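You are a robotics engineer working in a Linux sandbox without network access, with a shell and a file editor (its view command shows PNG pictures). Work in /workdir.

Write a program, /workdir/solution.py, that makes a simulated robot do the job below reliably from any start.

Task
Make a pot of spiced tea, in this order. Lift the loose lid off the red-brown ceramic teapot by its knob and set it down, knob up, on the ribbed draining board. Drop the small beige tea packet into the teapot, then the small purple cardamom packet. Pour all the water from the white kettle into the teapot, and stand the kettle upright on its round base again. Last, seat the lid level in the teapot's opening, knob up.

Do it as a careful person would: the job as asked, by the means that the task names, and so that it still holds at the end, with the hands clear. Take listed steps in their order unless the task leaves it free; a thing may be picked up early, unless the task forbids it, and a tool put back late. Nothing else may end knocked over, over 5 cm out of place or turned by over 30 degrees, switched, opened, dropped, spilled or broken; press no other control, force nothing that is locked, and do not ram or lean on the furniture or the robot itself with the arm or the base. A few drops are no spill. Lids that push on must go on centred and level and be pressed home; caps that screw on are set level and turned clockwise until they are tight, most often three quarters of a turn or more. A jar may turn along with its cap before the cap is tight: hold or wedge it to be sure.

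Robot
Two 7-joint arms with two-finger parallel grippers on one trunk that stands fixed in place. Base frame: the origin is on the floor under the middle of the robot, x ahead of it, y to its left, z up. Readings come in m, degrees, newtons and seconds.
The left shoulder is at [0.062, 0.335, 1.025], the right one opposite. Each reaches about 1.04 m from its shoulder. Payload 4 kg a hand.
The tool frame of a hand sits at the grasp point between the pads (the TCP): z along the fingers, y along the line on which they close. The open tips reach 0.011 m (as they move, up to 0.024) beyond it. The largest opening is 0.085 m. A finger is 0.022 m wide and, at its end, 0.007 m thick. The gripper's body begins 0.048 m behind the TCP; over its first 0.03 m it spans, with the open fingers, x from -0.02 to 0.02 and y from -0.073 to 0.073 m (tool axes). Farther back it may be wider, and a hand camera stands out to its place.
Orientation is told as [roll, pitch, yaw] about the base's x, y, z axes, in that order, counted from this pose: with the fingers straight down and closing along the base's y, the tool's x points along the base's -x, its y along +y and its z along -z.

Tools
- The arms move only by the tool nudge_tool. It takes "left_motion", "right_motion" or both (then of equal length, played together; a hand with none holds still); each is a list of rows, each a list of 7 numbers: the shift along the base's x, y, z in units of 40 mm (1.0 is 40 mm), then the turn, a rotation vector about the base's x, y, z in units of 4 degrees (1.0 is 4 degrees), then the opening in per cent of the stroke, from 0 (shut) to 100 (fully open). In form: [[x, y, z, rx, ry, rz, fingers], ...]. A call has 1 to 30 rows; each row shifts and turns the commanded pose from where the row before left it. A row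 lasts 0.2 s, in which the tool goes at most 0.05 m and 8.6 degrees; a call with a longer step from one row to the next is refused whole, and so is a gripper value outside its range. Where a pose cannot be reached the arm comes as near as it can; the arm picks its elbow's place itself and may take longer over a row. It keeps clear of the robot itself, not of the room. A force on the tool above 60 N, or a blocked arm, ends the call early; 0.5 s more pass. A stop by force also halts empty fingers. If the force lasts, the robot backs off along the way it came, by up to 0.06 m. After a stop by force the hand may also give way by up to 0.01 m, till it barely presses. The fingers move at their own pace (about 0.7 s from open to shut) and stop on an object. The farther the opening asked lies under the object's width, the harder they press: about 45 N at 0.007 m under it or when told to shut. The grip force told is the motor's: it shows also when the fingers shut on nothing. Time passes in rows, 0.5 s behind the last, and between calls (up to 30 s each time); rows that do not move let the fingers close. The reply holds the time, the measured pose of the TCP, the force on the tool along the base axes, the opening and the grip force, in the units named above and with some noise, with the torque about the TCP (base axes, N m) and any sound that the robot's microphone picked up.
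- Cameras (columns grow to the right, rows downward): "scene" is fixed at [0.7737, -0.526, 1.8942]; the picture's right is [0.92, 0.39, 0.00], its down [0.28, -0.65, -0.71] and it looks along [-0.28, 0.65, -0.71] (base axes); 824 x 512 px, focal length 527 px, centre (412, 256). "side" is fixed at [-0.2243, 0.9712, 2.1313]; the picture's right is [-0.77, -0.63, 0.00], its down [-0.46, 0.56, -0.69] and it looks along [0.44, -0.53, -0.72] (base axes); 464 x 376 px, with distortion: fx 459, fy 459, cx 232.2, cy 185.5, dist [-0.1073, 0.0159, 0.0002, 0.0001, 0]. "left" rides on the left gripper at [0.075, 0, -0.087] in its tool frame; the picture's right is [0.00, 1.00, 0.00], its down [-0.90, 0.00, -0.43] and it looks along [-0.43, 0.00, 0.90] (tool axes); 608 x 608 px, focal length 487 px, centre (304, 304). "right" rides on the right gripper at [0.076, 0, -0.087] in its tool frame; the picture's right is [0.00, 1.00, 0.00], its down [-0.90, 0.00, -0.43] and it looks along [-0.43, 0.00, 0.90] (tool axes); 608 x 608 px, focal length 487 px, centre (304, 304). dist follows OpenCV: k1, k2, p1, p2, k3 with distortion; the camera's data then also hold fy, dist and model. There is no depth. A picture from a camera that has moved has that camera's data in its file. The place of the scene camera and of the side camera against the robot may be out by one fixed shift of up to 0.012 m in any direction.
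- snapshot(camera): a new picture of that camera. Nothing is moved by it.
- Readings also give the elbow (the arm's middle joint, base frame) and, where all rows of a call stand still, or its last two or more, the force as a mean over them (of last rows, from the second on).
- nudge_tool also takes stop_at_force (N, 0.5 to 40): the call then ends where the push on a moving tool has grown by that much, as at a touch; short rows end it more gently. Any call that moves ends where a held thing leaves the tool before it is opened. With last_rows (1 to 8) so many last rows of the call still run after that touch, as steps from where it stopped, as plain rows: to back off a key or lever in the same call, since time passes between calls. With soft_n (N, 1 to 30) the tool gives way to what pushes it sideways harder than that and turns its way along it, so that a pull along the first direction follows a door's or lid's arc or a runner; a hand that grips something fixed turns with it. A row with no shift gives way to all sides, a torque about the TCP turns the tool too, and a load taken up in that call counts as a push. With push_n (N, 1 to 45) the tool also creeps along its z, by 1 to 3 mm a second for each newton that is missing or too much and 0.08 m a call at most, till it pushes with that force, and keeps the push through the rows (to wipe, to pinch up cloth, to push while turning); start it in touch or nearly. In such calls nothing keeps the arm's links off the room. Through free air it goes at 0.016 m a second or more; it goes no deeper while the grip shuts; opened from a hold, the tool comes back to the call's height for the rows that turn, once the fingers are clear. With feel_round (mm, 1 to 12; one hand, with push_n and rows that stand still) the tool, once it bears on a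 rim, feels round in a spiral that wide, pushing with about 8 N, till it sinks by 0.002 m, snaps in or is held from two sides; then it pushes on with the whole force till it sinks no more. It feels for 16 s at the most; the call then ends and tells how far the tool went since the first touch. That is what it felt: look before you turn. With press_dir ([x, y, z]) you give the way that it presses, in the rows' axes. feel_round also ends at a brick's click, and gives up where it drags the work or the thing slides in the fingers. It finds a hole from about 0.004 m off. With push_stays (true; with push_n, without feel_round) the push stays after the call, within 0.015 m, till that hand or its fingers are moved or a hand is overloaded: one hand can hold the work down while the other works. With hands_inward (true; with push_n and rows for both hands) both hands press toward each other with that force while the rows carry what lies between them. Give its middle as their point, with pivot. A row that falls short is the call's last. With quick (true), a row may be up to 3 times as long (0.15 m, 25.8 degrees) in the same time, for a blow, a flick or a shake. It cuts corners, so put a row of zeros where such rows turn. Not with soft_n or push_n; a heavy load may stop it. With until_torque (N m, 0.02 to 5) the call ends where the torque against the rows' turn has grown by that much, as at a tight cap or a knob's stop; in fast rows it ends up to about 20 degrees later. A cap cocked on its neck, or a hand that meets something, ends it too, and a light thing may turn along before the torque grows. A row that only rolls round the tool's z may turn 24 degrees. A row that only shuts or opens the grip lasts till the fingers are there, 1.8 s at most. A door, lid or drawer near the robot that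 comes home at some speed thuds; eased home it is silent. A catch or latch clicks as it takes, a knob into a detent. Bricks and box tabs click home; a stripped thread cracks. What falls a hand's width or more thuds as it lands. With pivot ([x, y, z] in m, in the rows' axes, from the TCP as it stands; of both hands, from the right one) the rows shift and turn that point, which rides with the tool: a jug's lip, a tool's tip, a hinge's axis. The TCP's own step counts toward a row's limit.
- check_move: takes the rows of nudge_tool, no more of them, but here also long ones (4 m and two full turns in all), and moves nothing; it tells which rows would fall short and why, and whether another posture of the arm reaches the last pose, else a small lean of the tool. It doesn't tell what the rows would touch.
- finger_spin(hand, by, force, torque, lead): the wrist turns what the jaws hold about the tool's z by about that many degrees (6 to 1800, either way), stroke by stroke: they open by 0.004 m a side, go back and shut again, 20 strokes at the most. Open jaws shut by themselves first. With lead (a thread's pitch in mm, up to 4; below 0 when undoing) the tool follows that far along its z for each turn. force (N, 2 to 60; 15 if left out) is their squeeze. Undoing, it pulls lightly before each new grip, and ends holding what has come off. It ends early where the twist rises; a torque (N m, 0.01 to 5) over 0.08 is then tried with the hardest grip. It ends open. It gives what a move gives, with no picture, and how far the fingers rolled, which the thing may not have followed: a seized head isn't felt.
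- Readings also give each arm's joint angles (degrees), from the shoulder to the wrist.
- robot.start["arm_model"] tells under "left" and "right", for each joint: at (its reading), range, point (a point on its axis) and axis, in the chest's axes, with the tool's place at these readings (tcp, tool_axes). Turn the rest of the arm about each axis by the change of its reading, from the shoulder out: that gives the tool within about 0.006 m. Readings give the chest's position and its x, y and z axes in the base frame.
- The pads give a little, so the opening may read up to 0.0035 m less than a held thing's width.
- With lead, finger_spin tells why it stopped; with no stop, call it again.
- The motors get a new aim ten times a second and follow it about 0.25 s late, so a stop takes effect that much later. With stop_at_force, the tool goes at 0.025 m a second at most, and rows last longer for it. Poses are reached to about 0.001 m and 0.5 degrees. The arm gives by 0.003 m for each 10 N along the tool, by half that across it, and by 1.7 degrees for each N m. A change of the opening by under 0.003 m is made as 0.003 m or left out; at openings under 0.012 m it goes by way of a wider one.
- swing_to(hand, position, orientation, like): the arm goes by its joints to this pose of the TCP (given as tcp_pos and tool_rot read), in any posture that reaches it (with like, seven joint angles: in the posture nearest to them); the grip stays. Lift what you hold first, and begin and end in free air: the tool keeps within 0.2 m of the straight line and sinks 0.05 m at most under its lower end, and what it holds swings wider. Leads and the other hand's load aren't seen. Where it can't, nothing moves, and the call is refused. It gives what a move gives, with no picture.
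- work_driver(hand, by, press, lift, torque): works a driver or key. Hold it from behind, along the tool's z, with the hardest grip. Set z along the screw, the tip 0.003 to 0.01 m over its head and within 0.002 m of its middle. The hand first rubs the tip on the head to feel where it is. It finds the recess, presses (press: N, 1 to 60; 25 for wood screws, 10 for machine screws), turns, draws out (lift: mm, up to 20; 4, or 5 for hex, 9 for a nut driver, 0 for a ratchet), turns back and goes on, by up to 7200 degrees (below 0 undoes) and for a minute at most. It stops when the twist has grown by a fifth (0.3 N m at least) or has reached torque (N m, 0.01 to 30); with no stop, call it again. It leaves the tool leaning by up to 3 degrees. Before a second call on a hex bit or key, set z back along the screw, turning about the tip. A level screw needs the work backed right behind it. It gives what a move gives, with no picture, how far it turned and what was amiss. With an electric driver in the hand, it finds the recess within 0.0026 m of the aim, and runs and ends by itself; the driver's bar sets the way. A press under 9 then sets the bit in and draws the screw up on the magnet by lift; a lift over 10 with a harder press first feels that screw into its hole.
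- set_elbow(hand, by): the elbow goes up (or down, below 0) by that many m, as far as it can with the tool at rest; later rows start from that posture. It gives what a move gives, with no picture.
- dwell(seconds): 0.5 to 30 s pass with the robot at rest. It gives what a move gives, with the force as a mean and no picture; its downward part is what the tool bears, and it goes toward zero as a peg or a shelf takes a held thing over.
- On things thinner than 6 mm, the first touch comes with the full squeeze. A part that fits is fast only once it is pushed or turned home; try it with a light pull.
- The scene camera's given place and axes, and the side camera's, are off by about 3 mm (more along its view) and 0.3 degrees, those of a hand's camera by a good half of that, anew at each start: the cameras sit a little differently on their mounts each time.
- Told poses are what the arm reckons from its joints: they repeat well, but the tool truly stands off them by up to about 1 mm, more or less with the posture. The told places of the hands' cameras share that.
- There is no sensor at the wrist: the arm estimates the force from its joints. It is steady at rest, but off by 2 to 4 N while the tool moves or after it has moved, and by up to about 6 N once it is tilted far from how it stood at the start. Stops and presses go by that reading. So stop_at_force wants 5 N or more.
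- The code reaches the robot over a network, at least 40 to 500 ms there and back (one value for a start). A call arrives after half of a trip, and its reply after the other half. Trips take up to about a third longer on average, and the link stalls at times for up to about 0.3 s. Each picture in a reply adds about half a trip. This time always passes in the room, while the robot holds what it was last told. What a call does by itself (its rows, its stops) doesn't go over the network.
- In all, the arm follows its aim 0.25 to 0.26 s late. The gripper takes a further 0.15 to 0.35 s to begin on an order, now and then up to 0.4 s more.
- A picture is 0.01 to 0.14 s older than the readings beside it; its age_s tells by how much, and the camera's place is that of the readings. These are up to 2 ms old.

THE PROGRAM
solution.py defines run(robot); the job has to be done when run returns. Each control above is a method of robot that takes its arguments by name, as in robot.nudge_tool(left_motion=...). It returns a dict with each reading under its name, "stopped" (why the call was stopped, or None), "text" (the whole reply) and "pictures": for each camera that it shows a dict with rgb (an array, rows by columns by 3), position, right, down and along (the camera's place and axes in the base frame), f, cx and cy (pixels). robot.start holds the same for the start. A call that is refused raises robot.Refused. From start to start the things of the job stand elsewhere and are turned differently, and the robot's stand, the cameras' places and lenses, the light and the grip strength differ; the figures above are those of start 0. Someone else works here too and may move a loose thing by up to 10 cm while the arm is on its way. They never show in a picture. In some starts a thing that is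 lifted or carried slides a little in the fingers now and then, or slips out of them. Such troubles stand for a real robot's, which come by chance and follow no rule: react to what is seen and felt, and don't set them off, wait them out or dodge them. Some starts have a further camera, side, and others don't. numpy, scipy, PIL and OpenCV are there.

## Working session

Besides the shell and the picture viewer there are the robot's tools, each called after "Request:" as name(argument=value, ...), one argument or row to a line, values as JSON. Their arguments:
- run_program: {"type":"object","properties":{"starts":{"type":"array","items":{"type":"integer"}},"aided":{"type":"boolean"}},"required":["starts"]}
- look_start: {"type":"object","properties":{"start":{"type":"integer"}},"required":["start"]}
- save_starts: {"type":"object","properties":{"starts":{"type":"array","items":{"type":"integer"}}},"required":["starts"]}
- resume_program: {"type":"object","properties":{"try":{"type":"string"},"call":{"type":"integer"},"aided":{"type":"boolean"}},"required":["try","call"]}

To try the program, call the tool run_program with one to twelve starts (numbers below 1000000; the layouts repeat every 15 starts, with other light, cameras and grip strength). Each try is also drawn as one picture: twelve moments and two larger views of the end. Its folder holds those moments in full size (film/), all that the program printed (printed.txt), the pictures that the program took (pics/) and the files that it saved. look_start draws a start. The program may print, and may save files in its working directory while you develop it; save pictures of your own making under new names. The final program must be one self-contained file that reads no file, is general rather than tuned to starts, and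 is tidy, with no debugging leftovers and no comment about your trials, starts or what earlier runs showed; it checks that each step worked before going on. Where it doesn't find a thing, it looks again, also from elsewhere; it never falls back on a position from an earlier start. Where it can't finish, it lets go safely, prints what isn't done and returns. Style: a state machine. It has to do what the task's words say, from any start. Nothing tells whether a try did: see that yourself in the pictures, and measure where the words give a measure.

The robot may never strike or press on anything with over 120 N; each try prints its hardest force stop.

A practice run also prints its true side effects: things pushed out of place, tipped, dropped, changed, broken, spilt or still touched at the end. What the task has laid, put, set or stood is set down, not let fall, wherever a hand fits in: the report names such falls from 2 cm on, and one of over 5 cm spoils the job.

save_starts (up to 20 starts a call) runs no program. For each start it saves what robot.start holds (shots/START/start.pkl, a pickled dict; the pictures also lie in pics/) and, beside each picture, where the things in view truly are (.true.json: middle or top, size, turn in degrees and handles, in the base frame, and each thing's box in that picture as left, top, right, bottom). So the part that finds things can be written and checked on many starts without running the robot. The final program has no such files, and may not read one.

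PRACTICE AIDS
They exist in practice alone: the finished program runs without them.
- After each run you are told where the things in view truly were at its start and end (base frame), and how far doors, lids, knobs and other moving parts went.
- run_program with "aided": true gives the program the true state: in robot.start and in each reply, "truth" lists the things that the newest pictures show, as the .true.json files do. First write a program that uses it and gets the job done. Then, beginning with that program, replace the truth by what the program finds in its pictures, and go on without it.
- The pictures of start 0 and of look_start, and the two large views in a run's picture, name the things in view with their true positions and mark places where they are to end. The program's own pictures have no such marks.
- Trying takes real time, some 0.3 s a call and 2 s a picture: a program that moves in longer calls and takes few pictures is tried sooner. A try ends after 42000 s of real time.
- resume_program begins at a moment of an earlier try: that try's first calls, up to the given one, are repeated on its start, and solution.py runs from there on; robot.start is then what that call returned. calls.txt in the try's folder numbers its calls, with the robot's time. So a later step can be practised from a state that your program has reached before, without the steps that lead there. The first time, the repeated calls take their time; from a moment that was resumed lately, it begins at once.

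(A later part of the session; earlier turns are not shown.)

```bash
cd /workdir && ls -la . src dev && wc -l src/*.py && cat mk.sh && cat src/a_base.py src/c_pic.py src/d_fit.py
```

```text
.:
total 276
drwxr-xr-x 10 agent agent  4096 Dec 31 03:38 .
drwxr-xr-x 22 root  root   4096 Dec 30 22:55 ..
drwxr-xr-x  2 agent agent  4096 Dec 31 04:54 __pycache__
-rwxr-xr-x  1 agent agent    54 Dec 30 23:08 build.sh
drwxr-xr-x  2 agent agent  4096 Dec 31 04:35 dev
-rw-r--r--  1 agent agent   779 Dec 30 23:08 e1.py
-rw-r--r--  1 agent agent   814 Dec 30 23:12 e2.py
-rw-r--r--  1 agent agent  1604 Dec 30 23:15 e3.py
-rw-r--r--  1 agent agent  1095 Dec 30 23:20 e4.py
-rw-r--r--  1 agent agent  1039 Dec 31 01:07 e5.py
-rw-r--r--  1 agent agent  7081 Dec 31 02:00 e6.py
-rw-r--r--  1 agent agent  1980 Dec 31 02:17 e7.py
-rw-r--r--  1 agent agent  1610 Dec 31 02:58 e8.py
-rwxr-xr-x  1 agent agent   251 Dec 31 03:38 mk.sh
drwxr-xr-x  2 agent agent  4096 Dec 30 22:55 pics
drwxr-xr-x 52 agent agent  4096 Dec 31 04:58 runs
drwxr-xr-x 22 agent agent  4096 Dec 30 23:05 shots
-rw-r--r--  1 agent agent 64867 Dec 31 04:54 solution.py
drwxr-xr-x  2 agent agent  4096 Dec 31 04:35 src
drwxr-xr-x  3 agent agent  4096 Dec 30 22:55 start0
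-rw-r--r--  1 agent agent   716 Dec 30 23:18 t1.py
-rw-r--r--  1 agent agent  1010 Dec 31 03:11 t10.py
-rw-r--r--  1 agent agent  2389 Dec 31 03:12 t11.py
-rw-r--r--  1 agent agent   798 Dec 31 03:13 t12.py
-rw-r--r--  1 agent agent   971 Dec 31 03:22 t13.py
-rw-r--r--  1 agent agent   876 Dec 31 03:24 t14.py
-rw-r--r--  1 agent agent   229 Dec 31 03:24 t15.py
-rw-r--r--  1 agent agent   309 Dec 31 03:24 t16.py
-rw-r--r--  1 agent agent  1064 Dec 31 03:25 t17.py
-rw-r--r--  1 agent agent  1133 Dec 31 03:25 t18.py
-rw-r--r--  1 agent agent   402 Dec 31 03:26 t19.py
-rw-r--r--  1 agent agent  1003 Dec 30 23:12 t2.py
-rw-r--r--  1 agent agent  2003 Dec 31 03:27 t20.py
-rw-r--r--  1 agent agent  1498 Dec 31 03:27 t21.py
-rw-r--r--  1 agent agent  2282 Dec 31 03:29 t22.py
-rw-r--r--  1 agent agent  1658 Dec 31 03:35 t22a.py
-rw-r--r--  1 agent agent  1641 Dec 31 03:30 t23.py
-rw-r--r--  1 agent agent   831 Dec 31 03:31 t24.py
-rw-r--r--  1 agent agent   923 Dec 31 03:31 t25.py
-rw-r--r--  1 agent agent  1128 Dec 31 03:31 t26.py
-rw-r--r--  1 agent agent   899 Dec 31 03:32 t27.py
-rw-r--r--  1 agent agent  1162 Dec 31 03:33 t28.py
-rw-r--r--  1 agent agent  1042 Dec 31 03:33 t29.py
-rw-r--r--  1 agent agent  1778 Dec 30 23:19 t3.py
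-rw-r--r--  1 agent agent  1246 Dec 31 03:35 t30.py
-rw-r--r--  1 agent agent   469 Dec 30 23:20 t4.py
-rw-r--r--  1 agent agent   228 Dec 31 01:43 t5.py
-rw-r--r--  1 agent agent  1018 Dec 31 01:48 t6.py
-rw-r--r--  1 agent agent   925 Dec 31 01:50 t7.py
-rw-r--r--  1 agent agent  1705 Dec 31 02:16 t8.py
-rw-r--r--  1 agent agent   723 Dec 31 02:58 t9.py
-rw-r--r--  1 agent agent   662 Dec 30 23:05 t_list.py
drwxr-xr-x  2 agent agent  4096 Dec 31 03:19 v

dev:
total 64
drwxr-xr-x  2 agent agent  4096 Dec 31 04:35 .
drwxr-xr-x 10 agent agent  4096 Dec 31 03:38 ..
-rw-r--r--  1 agent agent   843 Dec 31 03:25 data.py
-rw-r--r--  1 agent agent 23023 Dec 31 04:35 h_job_v1.txt
-rw-r--r--  1 agent agent  6648 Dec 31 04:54 hook.py
-rw-r--r--  1 agent agent  3350 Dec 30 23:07 kin.py
-rw-r--r--  1 agent agent  3172 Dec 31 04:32 lib.py
-rw-r--r--  1 agent agent   851 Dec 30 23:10 mont.py
-rw-r--r--  1 agent agent  2657 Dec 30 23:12 mv.py
-rw-r--r--  1 agent agent  1243 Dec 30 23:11 rect.py

src:
total 80
drwxr-xr-x  2 agent agent  4096 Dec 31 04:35 .
drwxr-xr-x 10 agent agent  4096 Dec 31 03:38 ..
-rw-r--r--  1 agent agent  2405 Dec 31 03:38 a_base.py
-rw-r--r--  1 agent agent  4278 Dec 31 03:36 c_pic.py
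-rw-r--r--  1 agent agent  5665 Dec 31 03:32 d_fit.py
-rw-r--r--  1 agent agent  2148 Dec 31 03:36 e_things.py
-rw-r--r--  1 agent agent 10157 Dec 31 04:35 f_find.py
-rw-r--r--  1 agent agent  7428 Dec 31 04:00 g_arm.py
-rw-r--r--  1 agent agent  3692 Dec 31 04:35 h_job.py
-rw-r--r--  1 agent agent 22451 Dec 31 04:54 i_job.py
   87 src/a_base.py
   90 src/c_pic.py
  123 src/d_fit.py
   40 src/e_things.py
  203 src/f_find.py
  175 src/g_arm.py
   70 src/h_job.py
  498 src/i_job.py
 1286 total
#!/bin/bash
# mk.sh final | dry | wet
cd /workdir; cat src/[a-z]_*.py > solution.py
case $1 in dry) sed 's/__POURS__/False/' dev/hook.py >> solution.py;; wet) sed 's/__POURS__/True/' dev/hook.py >> solution.py;; esac
python3 -m py_compile solution.py
"""Makes a pot of spiced tea with the left arm.

Lengths are in metres and angles in degrees, in the robot's base frame unless said otherwise.
"""
from collections import Counter
from contextlib import suppress
from enum import Enum
from typing import NamedTuple, Optional

import cv2
import numpy as np
from scipy.ndimage import map_coordinates
from scipy.spatial.transform import Rotation

# ---------------------------------------------------------------------------- geometry

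UP = np.array([0.0, 0.0, 1.0])
FINGERS_DOWN = np.diag([-1.0, 1.0, -1.0])


def unit(vector):
    return vector / np.linalg.norm(vector, axis=-1, keepdims=True)


def heading(azimuth):
    """Level unit vector."""
    return np.array([np.cos(np.radians(azimuth)), np.sin(np.radians(azimuth)), 0.0])


def azimuth_of(vector):
    return float(np.degrees(np.arctan2(vector[1], vector[0])))


def wrapped(angle):
    return (angle + 180.0) % 360.0 - 180.0


def apart(a, b):
    """Distance seen from above."""
    return np.linalg.norm(np.asarray(a)[..., :2] - np.asarray(b)[..., :2], axis=-1)


def at_height(point, z):
    return np.array([point[0], point[1], z])


def turn(*vector):
    """Rotation matrix of a rotation vector."""
    return Rotation.from_rotvec(vector, degrees=True).as_matrix()


def turn_between(a, b):
    """Rotation vector that takes the axes a to the axes b."""
    return Rotation.from_matrix(b @ a.T).as_rotvec(degrees=True)


class Pose(NamedTuple):
    """A place and a set of axes (the matrix's columns)."""
    place: np.ndarray
    axes: np.ndarray

    def point(self, local):
        return self.place + np.asarray(local) @ self.axes.T

    def local(self, point):
        return (np.asarray(point) - self.place) @ self.axes

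    def then(self, other):
        """The pose `other`, which is given relative to this one."""
        return Pose(self.point(other.place), self.axes @ other.axes)

    def inverse(self):
        return Pose(-self.place @ self.axes, self.axes.T)

    def shifted(self, shift):
        return Pose(self.place + shift, self.axes)

    def backed(self, distance):
        """Drawn back along its own z."""
        return self.shifted(-distance * self.axes[:, 2])


def hand_axes(azimuth, lean=0.0):
    """Fingers down, the camera on the side of `azimuth`; `lean` swings the tips that way."""
    return turn(0, 0, azimuth + 180) @ turn(0, lean, 0) @ FINGERS_DOWN


# ---------------------------------------------------------------------------- pictures


class Picture:
    """A camera's picture with its geometry and its colours."""

    def __init__(self, data):
        self.eye = np.array(data["position"], float)
        self.axes = np.array([data["right"], data["down"], data["along"]], float).T
        self.focal = np.array([data["f"], data.get("fy", data["f"])], float)
        self.centre = np.array([data["cx"], data["cy"]], float) - 0.5
        self.distortion = data.get("dist", (0.0, 0.0))[:2]
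        rgb = cv2.GaussianBlur(np.asarray(data["rgb"], np.float32), (0, 0), 0.9)
        grey = rgb.mean(axis=2)
        self.size = np.array(grey.shape[::-1])
        self.clear = np.ones(grey.shape, np.uint8)

        # Colours are log ratios against the pale surroundings, which takes out light and cast.
        logs = np.log(rgb + 4.0)
        tint = logs[..., :2] - logs[..., 1:]
        pale = (grey >= 0.8 * np.percentile(grey, 70)) & (np.abs(tint).max(axis=2) < 0.35)
        if pale.any():
            tint -= np.median(tint[pale], axis=0)
        white = np.median(grey[pale]) if pale.any() else grey.max()
        red, yellow = tint[..., 0], tint[..., 1]
        light = np.log((grey + 8.0) / (white + 8.0))
        self.masks = {
            "red": (red > 0.42) & (yellow > 0.0) & (rgb[..., 0] > 12),
            "purple": (red > 0.15) & (yellow < -0.3) & (light > -2.3),
            "beige": ((red + 2 * yellow > 0.25) & (yellow > 0.08) & (red < 0.27) & (red < yellow + 0.03)
                      & (light > -0.55)),
            "beige in the pot": (yellow > 0.2) & (red < yellow + 0.1),
            "purple in the pot": (red > 0.1) & (yellow < -0.12),
        }
        self.layers = {
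            "light": light,
            "dark": -light,
            "red": 1.7 * np.clip(red - 0.03, 0.0, 0.29) * np.clip(1 + 4 * yellow, 0.0, 1.0),
            "purple": 1.7 * np.clip(-yellow - 0.03, 0.0, 0.29),
            "beige": 2 * np.clip(yellow + red / 2, 0.0, 0.22) * np.clip(2.5 - 5 * red, 0.0, 1.0),
        }

    def _stretch(self, plane):
        square = (plane ** 2).sum(axis=-1, keepdims=True)
        return 1 + self.distortion[0] * square + self.distortion[1] * square ** 2

    def pixels(self, points):
        seen = (np.asarray(points) - self.eye) @ self.axes
        plane = seen[..., :2] / np.maximum(seen[..., 2:], 1e-3)
        return self.centre + self.focal * plane * self._stretch(np.clip(plane, -1.5, 1.5))

    def rays(self, pixels):
        plane = bent = (np.asarray(pixels, float) - self.centre) / self.focal
        for _ in range(6):
            plane = bent / self._stretch(plane)
        return unit(np.concatenate([plane, np.ones_like(plane[..., :1])], axis=-1) @ self.axes.T)

    def on_level(self, pixels, z):
        """Where the pixels' rays meet the height z."""
        rays = self.rays(pixels)
        return self.eye + rays * (z - self.eye[2]) / np.minimum(rays[..., 2:], -1e-3)

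    def read(self, layer, pixels, outside=0.0):
        return map_coordinates(layer, [pixels[..., 1], pixels[..., 0]], np.float32, 1, cval=outside)

    def shows(self, pixels):
        return self.read(self.clear, pixels) > 0.5

    def stencil(self, points, margin=0):
        """The pixels that a convex thing covers."""
        covered = np.zeros_like(self.clear)
        corners = np.clip(self.pixels(points), -9999, 9999).round().astype(np.int32)
        cv2.fillConvexPoly(covered, cv2.convexHull(corners), 1)
        return cv2.dilate(covered, np.ones((2 * margin + 1,) * 2, np.uint8)) > 0

    def hide(self, points, margin=5):
        """Leaves out of account what a convex thing covers."""
        self.clear[self.stencil(points, margin)] = 0

    def mask(self, colour, grain=3):
        found = (self.masks[colour] & (self.clear > 0)).astype(np.uint8)
        return cv2.morphologyEx(found, cv2.MORPH_OPEN, np.ones((grain, grain), np.uint8))

    def flat_view(self, layer, plane, half, step):
        """A layer as it lies on a plane, and the place of each of its cells."""
        ticks = np.arange(-half, half, step)
        places = plane.point(np.stack(np.meshgrid(ticks, ticks, [0.0], indexing="ij"), axis=-1)[:, :, 0])
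        return self.read(layer, self.pixels(places)), places


# ---------------------------------------------------------------------------- outline fitting


def ring(radius, z, first=0.0, last=360.0, count=61):
    angles = np.radians(np.linspace(first, last, count))
    return np.stack([radius * np.cos(angles), radius * np.sin(angles), np.full(count, z)], axis=1)


def lathed(*profile):
    """Points on a round body with this profile of (radius, height)."""
    return np.vstack([ring(radius, z) for radius, z in profile])


def box(xs, ys, zs):
    return np.array([(x, y, z) for x in xs for y in ys for z in zs], float)


def spaced(line, count):
    """Evenly spread points on a line of corners, and its direction at each."""
    lengths = np.concatenate([[0.0], np.cumsum(np.linalg.norm(np.diff(line, axis=0), axis=1))])
    marks = (np.arange(count) + 0.5) / count * lengths[-1]
    before = np.searchsorted(lengths, marks) - 1
    directions = unit(line[before + 1] - line[before])
    return line[before] + directions * (marks - lengths[before])[:, None], directions


class Solid(NamedTuple):
    """A convex part that has more of `layer` than what lies behind it (None: any contrast)."""
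    points: np.ndarray
    layer: Optional[str]
    count: int = 80

    def outline(self, eye):
        """Points of the outline as seen from `eye`, and the outward direction at each."""
        ahead = unit(self.points.mean(axis=0) - eye)
        across = unit(np.cross(ahead, np.eye(3)[np.abs(ahead).argmin()]))
        seen = (self.points - eye) @ np.column_stack([across, np.cross(ahead, across), ahead])
        flat = 1000 * seen[:, :2] / np.maximum(seen[:, 2:], 1e-3)
        corners = cv2.convexHull(flat.astype(np.float32), returnPoints=False)[:, 0]
        points, directions = spaced(self.points[np.append(corners, corners[0])], self.count)
        return points, unit(np.cross(directions, points - eye))


class Tube(NamedTuple):
    """A bent round bar, given by its centre line."""
    points: np.ndarray
    radius: float
    layer: Optional[str]
    count: int = 40

    def outline(self, eye):
        centres, directions = spaced(self.points, self.count)
        outward = unit(np.cross(directions, centres - eye))
        return (np.vstack([centres + self.radius * outward, centres - self.radius * outward]),
                np.vstack([outward, -outward]))


class Fit(NamedTuple):
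    pose: Pose
    support: float  # share of the outline in view that has an edge on it
    seen: float     # share of the outline that is in view


def outline_in(picture, part, pose):
    """A part's outline: its points in the thing's frame, their pixels and the outward normals."""
    points, outward = part.outline(pose.local(picture.eye))
    pixels = picture.pixels(pose.point(points))
    return points, pixels, unit(picture.pixels(pose.point(points + 1e-4 * outward)) - pixels)


def find_edges(picture, part, pixels, normals, reach):
    """The clearest edge along each normal: how many pixels out it lies, and whether there is one."""
    steps = np.arange(-reach - 2.0, reach + 2.5)
    samples = pixels[:, None] + normals[:, None] * steps[:, None]
    along = normals[:, None, ::-1] * (1, -1)
    layer = picture.layers[part.layer or "light"]
    profile = np.mean([picture.read(layer, samples + k * along, np.nan) for k in (-1.5, 0, 1.5)], axis=0)
    profile[~picture.shows(samples)] = np.nan
    fall = np.nan_to_num(profile[:, :-2] - profile[:, 2:])
    fall = fall if part.layer else np.abs(fall)
    rows = np.arange(len(fall))
    peaks = (fall[:, 1:-1] >= fall[:, :-2]) & (fall[:, 1:-1] >= fall[:, 2:])
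    nearness = 1 - 0.5 * (steps[2:-2] / reach) ** 2
    best = (np.minimum(fall[:, 1:-1], 0.3) * nearness * peaks).argmax(axis=1)
    left, top, right = (fall[rows, best + k] for k in range(3))
    between = (left - right) / np.minimum(2 * (left - 2 * top + right), -1e-6)
    return steps[2 + best] + np.clip(between, -0.5, 0.5), (top > 0.04) & peaks[rows, best]


def varied(pose, change):
    """The pose shifted along and turned about its own axes."""
    return pose.then(Pose(change[:3], turn(*change[3:])))


def fit_outline(pictures, parts, guess, slack, reaches=(24, 16, 10, 6, 4, 3)):
    """Moves a thing's model from `guess` until its outline lies on the pictures' edges.

    `slack` is how far the guess may be out, along and about the thing's own axes.
    """
    slack, amounts = np.array(slack, float), np.zeros(6)
    for reach in reaches:
        pose = varied(guess, amounts * slack)
        probes = [varied(guess, (amounts + 0.01 * step) * slack) for step in np.eye(6)]
        slopes, gaps, shown = [], [], []
        for picture in pictures:
            for part in parts:
                points, pixels, normals = outline_in(picture, part, pose)
                gap, found = find_edges(picture, part, pixels, normals, reach)
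                moved = np.array([picture.pixels(probe.point(points)) for probe in probes]) - pixels
                slopes.append(((moved * normals).sum(axis=2).T / 0.01)[found])
                gaps.append(gap[found])
                shown.append(picture.shows(pixels))
        slopes, gaps, shown = np.vstack(slopes), np.concatenate(gaps), np.concatenate(shown)
        step = np.zeros(6)
        for scale in np.geomspace(reach, max(1.0, reach / 6), 6):
            weights = 0.1 / (1 + ((gaps - slopes @ step) / scale) ** 2) ** 2
            weighted = slopes.T * weights
            step = np.linalg.solve(weighted @ slopes + np.eye(6), weighted @ gaps - amounts)
        amounts += step
    on_edge = (np.abs(gaps - slopes @ step) < 2.0).sum()
    return Fit(varied(guess, amounts * slack), on_edge / max(shown.sum(), 1), shown.mean())
```

```bash
cd /workdir && cat src/e_things.py src/f_find.py
```

```text
# ---------------------------------------------------------------------------- the things

COUNTER = 0.910
BOARD = COUNTER + 0.008
RIB_PITCH = 0.024

# Teapot: origin under its middle, x toward the spout.
RIM = 0.119
POT_BODY = Solid(lathed((0.051, 0.010), (0.061, 0.025), (0.069, 0.042), (0.070, 0.056), (0.0695, 0.068),
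                        (0.0665, 0.081), (0.062, 0.096), (0.053, 0.107), (0.045, 0.116)), "red", 120)
POT_MOUTH = Solid(ring(0.038, RIM), "dark")
POT_SPOUT = np.array([[0.082, 0, 0.062], [0.100, 0, 0.080], [0.112, 0, 0.097], [0.125, 0, 0.112]])
POT_HANDLE = np.array([[-0.085, 0, 0.097], [-0.100, 0, 0.095], [-0.112, 0, 0.083], [-0.116, 0, 0.065]])

# Lid: origin under the middle of the flange that goes into the teapot.
LID_FLANGE = 0.010
LID_DISC = Solid(lathed((0.043, 0.0106), (0.040, 0.0135), (0.020, 0.022)), "red")
LID_RIM = Solid(ring(0.043, 0.0106), None)
LID_KNOB = Solid(lathed((0.008, 0.031), (0.010, 0.035), (0.008, 0.039)), None, 30)

# Packets: origin in the middle, x along the short side.
PACKET_SIDES = (0.050, 0.058)
PACKET_THICKNESS = 0.014
PACKET = np.vstack([box((-0.025, 0.025), (-0.0255, 0.0255), (-0.005, 0.005)),
                    box((-0.0215, 0.0215), (-0.029, 0.029), (-0.005, 0.005))])

# Kettle: origin under its middle, x toward the handle.
KETTLE_SEAT = COUNTER + 0.016
KETTLE_LIP = np.array([-0.081, 0.0, 0.194])
KETTLE_BODY = Solid(lathed((0.0808, 0.0055), (0.060, 0.200), (0.058, 0.202), (0.0345, 0.209)), None, 120)
KETTLE_HANDLE = Tube(np.array([
    [0.066, 0, 0.1775], [0.087, 0, 0.1795], [0.0965, 0, 0.180], [0.107, 0, 0.1775], [0.1165, 0, 0.1695],
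    [0.122, 0, 0.158], [0.125, 0, 0.1145], [0.127, 0, 0.073], [0.124, 0, 0.0595], [0.1165, 0, 0.0485],
    [0.105, 0, 0.043], [0.085, 0, 0.0375]]), 0.012, None, 50)
KETTLE_GAUGE = Solid(np.vstack([ring(0.0768, 0.033, -112, -92, 4), ring(0.0655, 0.143, -112, -92, 4)]), "dark", 60)
KETTLE_SWITCH = Solid(box((0.099, 0.1235), (-0.012, 0.012), (0.020, 0.025)) @ turn(0, 0, -60).T, "dark", 24)
KETTLE = (KETTLE_BODY, KETTLE_HANDLE, KETTLE_GAUGE, KETTLE_SWITCH)
KETTLE_BASE = Solid(lathed((0.0895, -0.016), (0.0885, 0.007)), None, 120)


# ---------------------------------------------------------------------------- finding them


def upright(place, azimuth=0.0):
    return Pose(np.asarray(place, float), turn(0, 0, azimuth))


def level_in_view(picture, z):
    return upright(picture.on_level(picture.centre, z))


def best_fit(fits, support, seen):
    """The best of the fits, if it is good enough."""
    good = [fit for fit in fits if fit.support >= support and fit.seen >= seen]
    return max(good, key=lambda fit: fit.support * fit.seen ** 0.5, default=None)


def red_discs(picture, z, radius, step=0.003):
    """The likeliest places for a red round thing of this size at this height."""
    signed = np.where(picture.mask("red"), 1.0, -1.0 * (picture.layers["light"] > -1.3)) * picture.clear
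    view, places = picture.flat_view(signed, level_in_view(picture, z), 0.5, step)
    ticks = np.arange(-round(1.45 * radius / step), round(1.45 * radius / step) + 1) * step / radius
    distance = np.hypot(*np.meshgrid(ticks, ticks))
    inside, around = distance < 1.0, (distance > 1.0) & (distance < 1.45)
    score = cv2.filter2D(view, -1, inside / inside.sum() - around / around.sum())
    found = []
    while len(found) < 3 and score.max() > 0.45:
        found.append(places[np.unravel_index(score.argmax(), score.shape)])
        score[apart(places, found[-1]) < radius] = 0.0
    return found


def spout_axis(picture, place):
    """Azimuth of the teapot's spout, or of its handle, or None if neither shows."""
    body = picture.stencil(place + POT_BODY.points, 1)
    signed = (2.0 * picture.mask("red") - 1.0) * picture.clear * ~body
    azimuths = np.arange(0.0, 360.0, 3.0)
    arms = np.vstack([POT_SPOUT, POT_HANDLE])
    scores = np.array([picture.read(signed, picture.pixels(upright(place, a).point(arms))).sum() for a in azimuths])
    scores = scores + np.roll(scores, 1) + np.roll(scores, -1)
    return azimuths[scores.argmax()] if scores.max() > 6 else None


def find_pot(picture, expected=None):
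    """The teapot's pose, or None."""
    guesses = [at_height(place, COUNTER) for place in red_discs(picture, COUNTER + 0.06, 0.07)]
    guesses += [] if expected is None else [expected.place]
    slack = (0.02, 0.02, 0.001, 0, 0, 0)
    fit = best_fit([fit_outline([picture], [POT_BODY], upright(guess), slack) for guess in guesses], 0.45, 0.3)
    if fit is None:
        return None
    if pot_is_open(picture, fit.pose):
        fit = fit_outline([picture], [POT_BODY, POT_MOUTH], fit.pose, slack, (6, 4, 3))
    place = at_height(fit.pose.place, COUNTER)
    azimuth = spout_axis(picture, place)
    if azimuth is None:
        return Pose(place, np.eye(3) if expected is None else expected.axes)
    return upright(place, azimuth)


def pot_stands_at(picture, pot):
    """Whether the teapot's outline is where it is expected; a part of it in view is enough."""
    fit = fit_outline([picture], [POT_BODY], pot, (0.004, 0.004, 0.001, 0, 0, 0), (16, 10, 6, 4, 3))
    return fit.support > 0.22 and apart(fit.pose.place, pot.place) < 0.007


def pot_is_open(picture, pot):
    """Whether the inside of the rim looks darker than the shoulder around it."""
    shades = []
    for points in (ring(0.033, RIM), ring(0.050, RIM - 0.010)):
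        pixels = picture.pixels(pot.point(points))
        pixels = pixels[picture.shows(pixels)]
        if len(pixels) < 8:
            return False
        shades.append(np.median(picture.read(picture.layers["light"], pixels)))
    return shades[0] < shades[1] - 0.4


def find_lid(picture):
    """The pose of the lid lying on the board or the counter, or None."""
    fits = [fit_outline([picture], [LID_DISC], upright(at_height(place, BOARD)), (0.02, 0.02, 0.006, 0, 0, 0))
            for place in red_discs(picture, BOARD + 0.012, 0.043)]
    fit = best_fit(fits, 0.65, 0.45)
    return fit and fit.pose


def lid_seat(pot):
    return upright(pot.point([0, 0, RIM - LID_FLANGE]))


def find_lid_on_pot(picture, pot):
    """The pose of the lid in the teapot's opening, or None."""
    if pot_is_open(picture, pot):
        return None
    fit = fit_outline([picture], [LID_RIM, LID_KNOB], lid_seat(pot), (0.003, 0.003, 0.001, 1, 1, 0), (10, 6, 4, 3))
    return fit.pose if fit.support > 0.5 else None


def find_packet(picture, colour):
    """The pose of a packet lying on the board or the counter, or None."""
    middle = BOARD + PACKET_THICKNESS / 2
    view, places = picture.flat_view(picture.mask(colour), level_in_view(picture, middle), 0.4, 0.001)
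    patches = cv2.morphologyEx((view > 0.5).astype(np.uint8), cv2.MORPH_OPEN, np.ones((6, 6), np.uint8))
    over_label = cv2.getStructuringElement(cv2.MORPH_ELLIPSE, (25, 25))
    patches = cv2.morphologyEx(patches, cv2.MORPH_CLOSE, over_label)
    fits = []
    for contour in cv2.findContours(patches, cv2.RETR_EXTERNAL, cv2.CHAIN_APPROX_NONE)[0]:
        corners = places[contour[:, 0, 1], contour[:, 0, 0], :2].astype(np.float32)
        centre, sides, azimuth = cv2.minAreaRect(corners)
        if 0.035 < min(sides) and max(sides) < 0.085:
            guesses = [upright(at_height(centre, middle), azimuth + quarter) for quarter in (0, 90)]
            fits += [fit_outline([picture], [Solid(PACKET, colour)], guess, (0.01, 0.01, 0.004, 0, 0, 15))
                     for guess in guesses]
    fit = best_fit(fits, 0.5, 0.6)
    return fit and fit.pose


def packet_in_pot(picture, pot, colour):
    inside = picture.stencil(pot.point(ring(0.034, RIM)))
    return picture.mask(colour + " in the pot", 7)[inside].sum() > 0.03 * inside.sum()


def find_ribs(picture, step=0.002):
    """The ribbed area's corners, or None: ribs are stripes of one direction and pitch."""
    plane = level_in_view(picture, BOARD)
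    plain = picture.clear * ~(picture.masks["red"] | picture.masks["purple"]) * (picture.layers["light"] > -1.0)
    shade, places = picture.flat_view(picture.layers["light"], plane, 0.32, step)
    known = picture.flat_view(plain, plane, 0.32, step)[0]
    ripple = known * (shade - blurred(shade * known, 4) / (blurred(known, 4) + 1e-3))
    ripple = np.clip(ripple, -0.15, 0.15)
    rates = np.stack(np.meshgrid(*[np.fft.fftfreq(len(ripple), step)] * 2, indexing="ij"), axis=-1)
    likely = np.abs(np.linalg.norm(rates, axis=-1) - 1 / RIB_PITCH) < 0.25 / RIB_PITCH
    rate = rates.reshape(-1, 2)[(np.abs(np.fft.fft2(ripple)) * likely).argmax()]
    phase = 2 * np.pi * places[..., :2] @ rate
    strength = np.hypot(*(blurred(ripple * wave(phase), 0.7 * RIB_PITCH / step) for wave in (np.cos, np.sin)))
    ribbed = (strength > max(0.45 * np.percentile(strength, 96), 0.01)).astype(np.uint8)
    ribbed = cv2.morphologyEx(ribbed, cv2.MORPH_OPEN, np.ones((25, 25), np.uint8))
    contours = cv2.findContours(ribbed, cv2.RETR_EXTERNAL, cv2.CHAIN_APPROX_SIMPLE)[0]
    if not contours:
        return None
    cells = max(contours, key=cv2.contourArea)[:, 0]
    corners = cv2.convexHull(places[cells[:, 1], cells[:, 0], :2].astype(np.float32))
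    return corners if cv2.contourArea(corners) > 0.03 else None


def blurred(layer, cells):
    return cv2.GaussianBlur(layer.astype(np.float32), (0, 0), cells)


def depth_within(corners, point):
    """How far a point lies inside an outline, seen from above; negative outside."""
    return cv2.pointPolygonTest(corners, (float(point[0]), float(point[1])), True)


def search_kettle(picture):
    """The likeliest poses of a kettle on its base: where its outline meets the most edges."""
    smooth = blurred(picture.layers["light"], 1.5)
    slope = np.stack(np.gradient(smooth)[::-1], axis=-1)
    normals = np.array([heading(a)[:2] for a in np.arange(0, 360, 22.5)])
    falls = np.array([cv2.dilate(np.clip(-slope @ n - 0.7 * np.abs(slope @ (n[::-1] * (1, -1))), 0, 0.04),
                                 np.ones((7, 7))) * picture.clear for n in normals])
    falls = np.pad(falls, ((0, 0), (1, 1), (1, 1)))
    shifts = box(*[np.arange(-0.03, 0.031, 0.0075)] * 2, [0.0])
    middle = at_height(picture.on_level(picture.centre, KETTLE_SEAT + 0.09), KETTLE_SEAT)
    found = []
    for place in middle + box(*[np.arange(-3, 4) * 0.0675] * 2, [0.0]):
        for azimuth in range(0, 360, 12):
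            pose, score = upright(place, azimuth), 0.0
            for part in KETTLE:
                points, _, outward = outline_in(picture, part, pose)
                ways = (outward[::2] @ normals.T).argmax(axis=1)
                pixels = picture.pixels(pose.point(points[::2]) + shifts[:, None]).round().astype(int)
                columns, rows = (np.clip(pixels, -1, picture.size) + 1).transpose(2, 0, 1)
                fall, rise = falls[ways, rows, columns], falls[ways - 8, rows, columns]
                score = score + (rise if part.layer == "dark" else np.maximum(fall, rise)).sum(axis=1)
            found.append((score.max(), pose.shifted(shifts[score.argmax()])))
    return [pose for _, pose in sorted(found, key=lambda entry: -entry[0])[:4]]


def find_kettle(pictures, guesses, lean=0.0):
    """The pose of the kettle standing on its base, leaning by `lean` at most, or None."""
    slack = (0.015, 0.015, 0.0015 + 0.001 * lean, lean, lean, 8)
    fit = best_fit([fit_outline(pictures, KETTLE, guess, slack) for guess in guesses], 0.55, 0.25)
    return fit and fit.pose


def find_base(picture, kettle):
    """Where the kettle stands when it is in the middle of the base under it, or None."""
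    for part in (KETTLE_BODY, KETTLE_SWITCH):
        picture.hide(kettle.point(part.points), 2)
    guess = upright(at_height(kettle.place, KETTLE_SEAT), azimuth_of(kettle.axes[:, 0]))
    fit = fit_outline([picture], [KETTLE_BASE], guess, (0.02, 0.02, 0.001, 0, 0, 0))
    return fit.pose if fit.support > 0.7 and fit.seen > 0.3 else None


def measure_held(picture, parts, guess, pivot, slack):
    """Fits a held thing that may have slid along and turned about the grip at `pivot`."""
    about = Pose(guess.local(pivot), np.eye(3))
    parts = [part._replace(points=about.local(part.points)) for part in parts]
    fit = fit_outline([picture], parts, guess.then(about), slack, (40, 28, 18, 12, 8, 5, 3))
    return fit._replace(pose=fit.pose.then(about.inverse()))
```

```bash
cd /workdir && cat src/g_arm.py src/h_job.py
```

```text
# ---------------------------------------------------------------------------- the arm

SHOULDER = np.array([0.062, 0.335, 1.025])
WRIST_BEHIND = 0.309
STROKE = 0.085
CAMERA = np.array([0.075, 0.0, -0.087])
ABOVE_FINGERS = np.array([-0.235, 0.0, 0.972])  # the camera's line of sight that the fingers leave free
LEVEL_HAND_POSTURE = [-36, 19, -39, 107, 95, 33, -101]
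TRAVEL_HEIGHT = COUNTER + 0.25


class Setback(Exception):
    """A step did not work."""


def tip_reach(width):
    """How far the finger tips stand beyond the TCP at this opening."""
    return 0.024 - 0.057 * (1 - np.sqrt(1 - (width / 0.114 - 0.1045) ** 2))


def finger_pads(width):
    """The dark pads and the pale plates that carry them, in the tool's frame."""
    tip, parts = tip_reach(width) - 0.0013, []
    corner = ring(0.0048, 0.0, 0, 90, 5)[:, :2] + (0.0059, tip - 0.0048)
    face = np.vstack([corner, [(0.0107, tip - 0.037)]])
    for side in (1, -1):
        front, back, outside = side * (width / 2 + np.array([0.0, 0.0016, 0.0068]))
        parts.append(Solid(np.vstack([box((x, -x), (front, back), [z]) for x, z in face]), "dark", 60))
        parts.append(Solid(box([0.0107], (back, outside), (tip - 0.037, tip - 0.0024)), "light", 50))
    return parts


def finger_blocks(width):
    """Each finger and its knuckle as convex blocks, in the tool's frame."""
    tip, half = tip_reach(width), width / 2
    finger = box((-0.012, 0.012), (half, half + 0.009), (tip, tip - 0.04))
    knuckle = np.vstack([box((-0.019, 0.019), (half + 0.002, half + 0.022), [tip - 0.044]),
                         box((-0.02, 0.02), (0.012, 0.073), [-0.051])])
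    return [block * (1, side, 1) for block in (finger, knuckle) for side in (1, -1)]


def wrist_distance(pose):
    return np.linalg.norm(pose.backed(WRIST_BEHIND).place - SHOULDER)


def within_reach(pose):
    return 0.27 < wrist_distance(pose) < 0.715


def drawn_in(pose):
    """The pose, shifted level toward the shoulder until the arm reaches it."""
    inward = unit(at_height(SHOULDER - pose.backed(WRIST_BEHIND).place, 0.0))
    for distance in np.arange(0.0, 0.2, 0.01):
        if wrist_distance(pose.shifted(distance * inward)) < 0.71:
            break
    return pose.shifted(distance * inward)


def overhead(pose):
    return drawn_in(Pose(at_height(pose.place, max(pose.place[2], TRAVEL_HEIGHT)), pose.axes))


def elbow_up_posture(pose):
    """Rough joint angles for a pose with the fingers more or less down."""
    bearing = azimuth_of(pose.backed(WRIST_BEHIND).place - SHOULDER)
    roll = wrapped(bearing - azimuth_of(pose.axes[:, 1]) - 90.0)
    return [-bearing, 20, 0, 90, 0, 70, roll]


def viewing(target, distance, azimuth=0.0, lean=15.0):
    """The hand's pose for a clear picture of `target`."""
    axes = hand_axes(azimuth, lean)
    return Pose(target - axes @ (CAMERA + distance * ABOVE_FINGERS), axes)


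class Arm:
    """The left arm, its gripper and the cameras."""

    def __init__(self, robot):
        self.robot = robot
        self.camera_shift = np.zeros(3)
        self.fixed_cameras = [name for name in ("scene", "side") if name in robot.start["pictures"]]
        self._note(robot.start)
        self.opening = min(self.width, STROKE)

    def _note(self, reply):
        axes = Rotation.from_euler("xyz", reply["left_tool_rot"], degrees=True).as_matrix() @ FINGERS_DOWN
        self.pose = Pose(np.array(reply["left_tcp_pos"], float), axes)
        self.width = reply["left_width"]
        self.grip_force = reply["left_grip_force"]

    def _call(self, control, **arguments):
        try:
            reply = getattr(self.robot, control)(**arguments)
        except self.robot.Refused as refusal:
            raise Setback(f"{control} was refused: {refusal}") from refusal
        if "left_tcp_pos" in reply:
            self._note(reply)
        return reply

    def _nudge(self, stops, **options):
        """One row to each stop; returns why the call was stopped, or None."""
        rows = [[*(b.place - a.place) / 0.04, *turn_between(a.axes, b.axes) / 4, 100 * self.opening / STROKE]
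                for a, b in zip([self.pose, *stops], stops)]
        return self._call("nudge_tool", left_motion=np.array(rows).tolist(), **options)["stopped"]

    def _stops(self, poses, pace, spin):
        stops = []
        for a, b in zip([self.pose, *poses], poses):
            shift, rotation = b.place - a.place, turn_between(a.axes, b.axes)
            count = int(max(np.linalg.norm(shift) / pace, np.linalg.norm(rotation) / spin) + 0.999) or 1
            stops += [Pose(a.place + share * shift, turn(*share * rotation) @ a.axes)
                      for share in np.arange(1, count + 1) / count]
        return stops

    def _expect(self, pose, stopped):
        if stopped:
            raise Setback(stopped)
        if np.linalg.norm(self.pose.place - pose.place) > 0.008 or \
                np.linalg.norm(turn_between(self.pose.axes, pose.axes)) > 4:
            raise Setback("the arm fell short of a pose")

    def move(self, *poses, pace=0.03, spin=7.0):
        """Goes through the poses on straight lines, by at most `pace` and `spin` a row."""
        stops = self._stops(poses, pace, spin)
        for first in range(0, len(stops), 30):
            batch = stops[first:first + 30]
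            self._expect(batch[-1], self._nudge(batch))

    def feel(self, pose, force, pace=0.002):
        """Creeps toward a pose until it meets that force; returns the distance left."""
        self._nudge(self._stops([pose], pace, 2.0)[:30], stop_at_force=force)
        return np.linalg.norm(self.pose.place - pose.place)

    def rise(self):
        if self.pose.place[2] < TRAVEL_HEIGHT - 0.02:
            self.move(overhead(self.pose))

    def travel(self, pose, posture=None):
        """Rises above the things on the counter, swings over by the joints and comes down to the pose."""
        self.rise()
        high = overhead(pose)
        orientation = Rotation.from_matrix(high.axes @ FINGERS_DOWN).as_euler("xyz", degrees=True)
        reply = self._call("swing_to", hand="left", position=high.place.tolist(), orientation=orientation.tolist(),
                           like=[float(angle) for angle in posture or elbow_up_posture(high)])
        self._expect(high, reply["stopped"])
        if high.place[2] > pose.place[2]:
            self.move(drawn_in(pose))

    def grip(self, opening):
        self.opening = float(np.clip(opening, 0.0, STROKE))
        self._nudge([self.pose])

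    def dwell(self, seconds):
        self._call("dwell", seconds=seconds)

    def look(self, camera="left", fingers_in_front=True):
        data = self._call("snapshot", camera=camera)["pictures"][camera]
        picture = Picture(data)
        if camera == "left":
            picture.eye += self.pose.axes @ self.camera_shift
            for block in finger_blocks(self.width)[0 if fingers_in_front else 2:]:
                picture.hide(self.pose.point(block), 5 if fingers_in_front else 0)
        return picture

    def calibrate(self):
        """Finds how the hand's camera sits on its mount from where it sees the open fingers."""
        picture = self.look()
        picture.clear[:] = 1
        fit = fit_outline([picture], finger_pads(self.width), self.pose, (0.003, 0.003, 0.003, 0, 0, 0))
        if fit.support > 0.7:
            self.camera_shift -= self.pose.local(fit.pose.place)
        return fit.support > 0.7


# ---------------------------------------------------------------------------- grips and paths

LID_GRIP = Pose(np.array([0.0, 0.0, 0.0495]), hand_axes(0))
PACKET_LEAN = 25.0
DROP_TILT = 60.0  # steep enough for the opening, flat enough not to land on its edge
HANDLE_GRIP = Pose(np.array([0.1227, 0.0, 0.142]), turn(0, -3, 0) @ hand_axes(90, 66)).backed(-0.005)

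# Tilt of the kettle, height of its lip over the rim, and how far the lip stays short of the middle.
POUR_PATH = np.array([(15, 0.235, 0.040), (30, 0.170, 0.030), (45, 0.115, 0.020), (55, 0.080, 0.012),
                      (60, 0.068, 0.008), (70, 0.035, 0.006), (80, 0.013, 0.005), (90, 0.005, 0.005),
                      (108, 0.005, 0.005)])

OVERVIEWS = {
    "counter": viewing(np.array([0.48, 0.42, COUNTER]), 0.48, 0, 35),
    "board": viewing(np.array([0.62, 0.08, COUNTER]), 0.51, 0, 38),
    "near board": viewing(np.array([0.42, 0.15, COUNTER]), 0.45, 0, 22),
    "far counter": viewing(np.array([0.55, 0.55, COUNTER]), 0.50, 35, 38),
    "near counter": viewing(np.array([0.30, 0.45, COUNTER]), 0.42, 0, 12),
}
WALL_VIEWS = [viewing(np.array([0.48, 0.42, 1.33]) + 0.1 * hand_axes(azimuth, 72) @ ABOVE_FINGERS, 0.1, azimuth, 72)
              for azimuth in (40, 60, 20)]


def packet_grip(packet, level, azimuth):
    """The tool's pose on a packet, from the side nearest to `azimuth`, and the packet's width there."""
    short_side = azimuth_of(packet.axes[:, 0])
    quarters = round(wrapped(azimuth - short_side) / 90)
    azimuth, width = short_side + 90 * quarters, PACKET_SIDES[1 - quarters % 2]
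    tips = at_height(packet.place, level + 0.0066) - 0.006 * heading(azimuth)
    return Pose(tips, hand_axes(azimuth, PACKET_LEAN)).backed(tip_reach(width)), width


def dipping(mouth, hold, depth):
    """The tool's pose that tilts the held packet and dips its lower edge into the middle of `mouth`."""
    face = hold.axes[:, 2]
    axes = hand_axes(-90, np.degrees(np.arctan2(face[0], -face[2])) - DROP_TILT)
    corners = hold.point(PACKET) @ axes.T
    middle = (corners.min(axis=0) + corners.max(axis=0)) / 2
    return Pose(mouth - at_height(middle, corners[:, 2].min() + depth), axes)


def hand_flanks(width):
    """Points on the outer sides of the open hand, in the tool's frame."""
    flank = spaced(np.array([[0, width / 2 + 0.017, 0.02], [0, width / 2 + 0.025, -0.03], [0, 0.073, -0.05],
                             [-0.02, 0.073, -0.08], [-0.04, 0.03, -0.16]]), 16)[0]
    return np.vstack([flank, flank * (1, -1, 1)])


def pouring(pot, azimuth, tilt):
    """The kettle's pose when it is tilted toward `azimuth` with its lip over the teapot."""
    height, short = (np.interp(tilt, POUR_PATH[:, 0], POUR_PATH[:, column]) for column in (1, 2))
    axes = turn(0, 0, azimuth + 180) @ turn(0, -tilt, 0)
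    return Pose(pot.point([0, 0, RIM + height]) - short * heading(azimuth) - axes @ KETTLE_LIP, axes)


def pouring_side(pot):
    """The direction in which to pour: easy for the arm, and not over the teapot's spout."""
    def awkwardness(azimuth):
        distances = [wrist_distance(pouring(pot, azimuth, tilt).then(HANDLE_GRIP)) for tilt in POUR_PATH[:, 0]]
        off_spout = abs(wrapped(2 * (azimuth - azimuth_of(pot.axes[:, 0])))) / 2
        return abs(azimuth - 62) + 1.5 * max(0, 15 - off_spout) + 1000 * max(0, 0.30 - min(distances))
    return min(range(20, 95, 5), key=awkwardness)


def way_out(seat):
    """Poses that take the kettle from its base toward the robot, under the cupboard and past the toaster."""
    homeward = unit(at_height(-seat.place, 0.0))
    return [seat.shifted(out * homeward + up * UP) for out, up in ((0.0, 0.055), (0.13, 0.13), (0.24, 0.175))]
```

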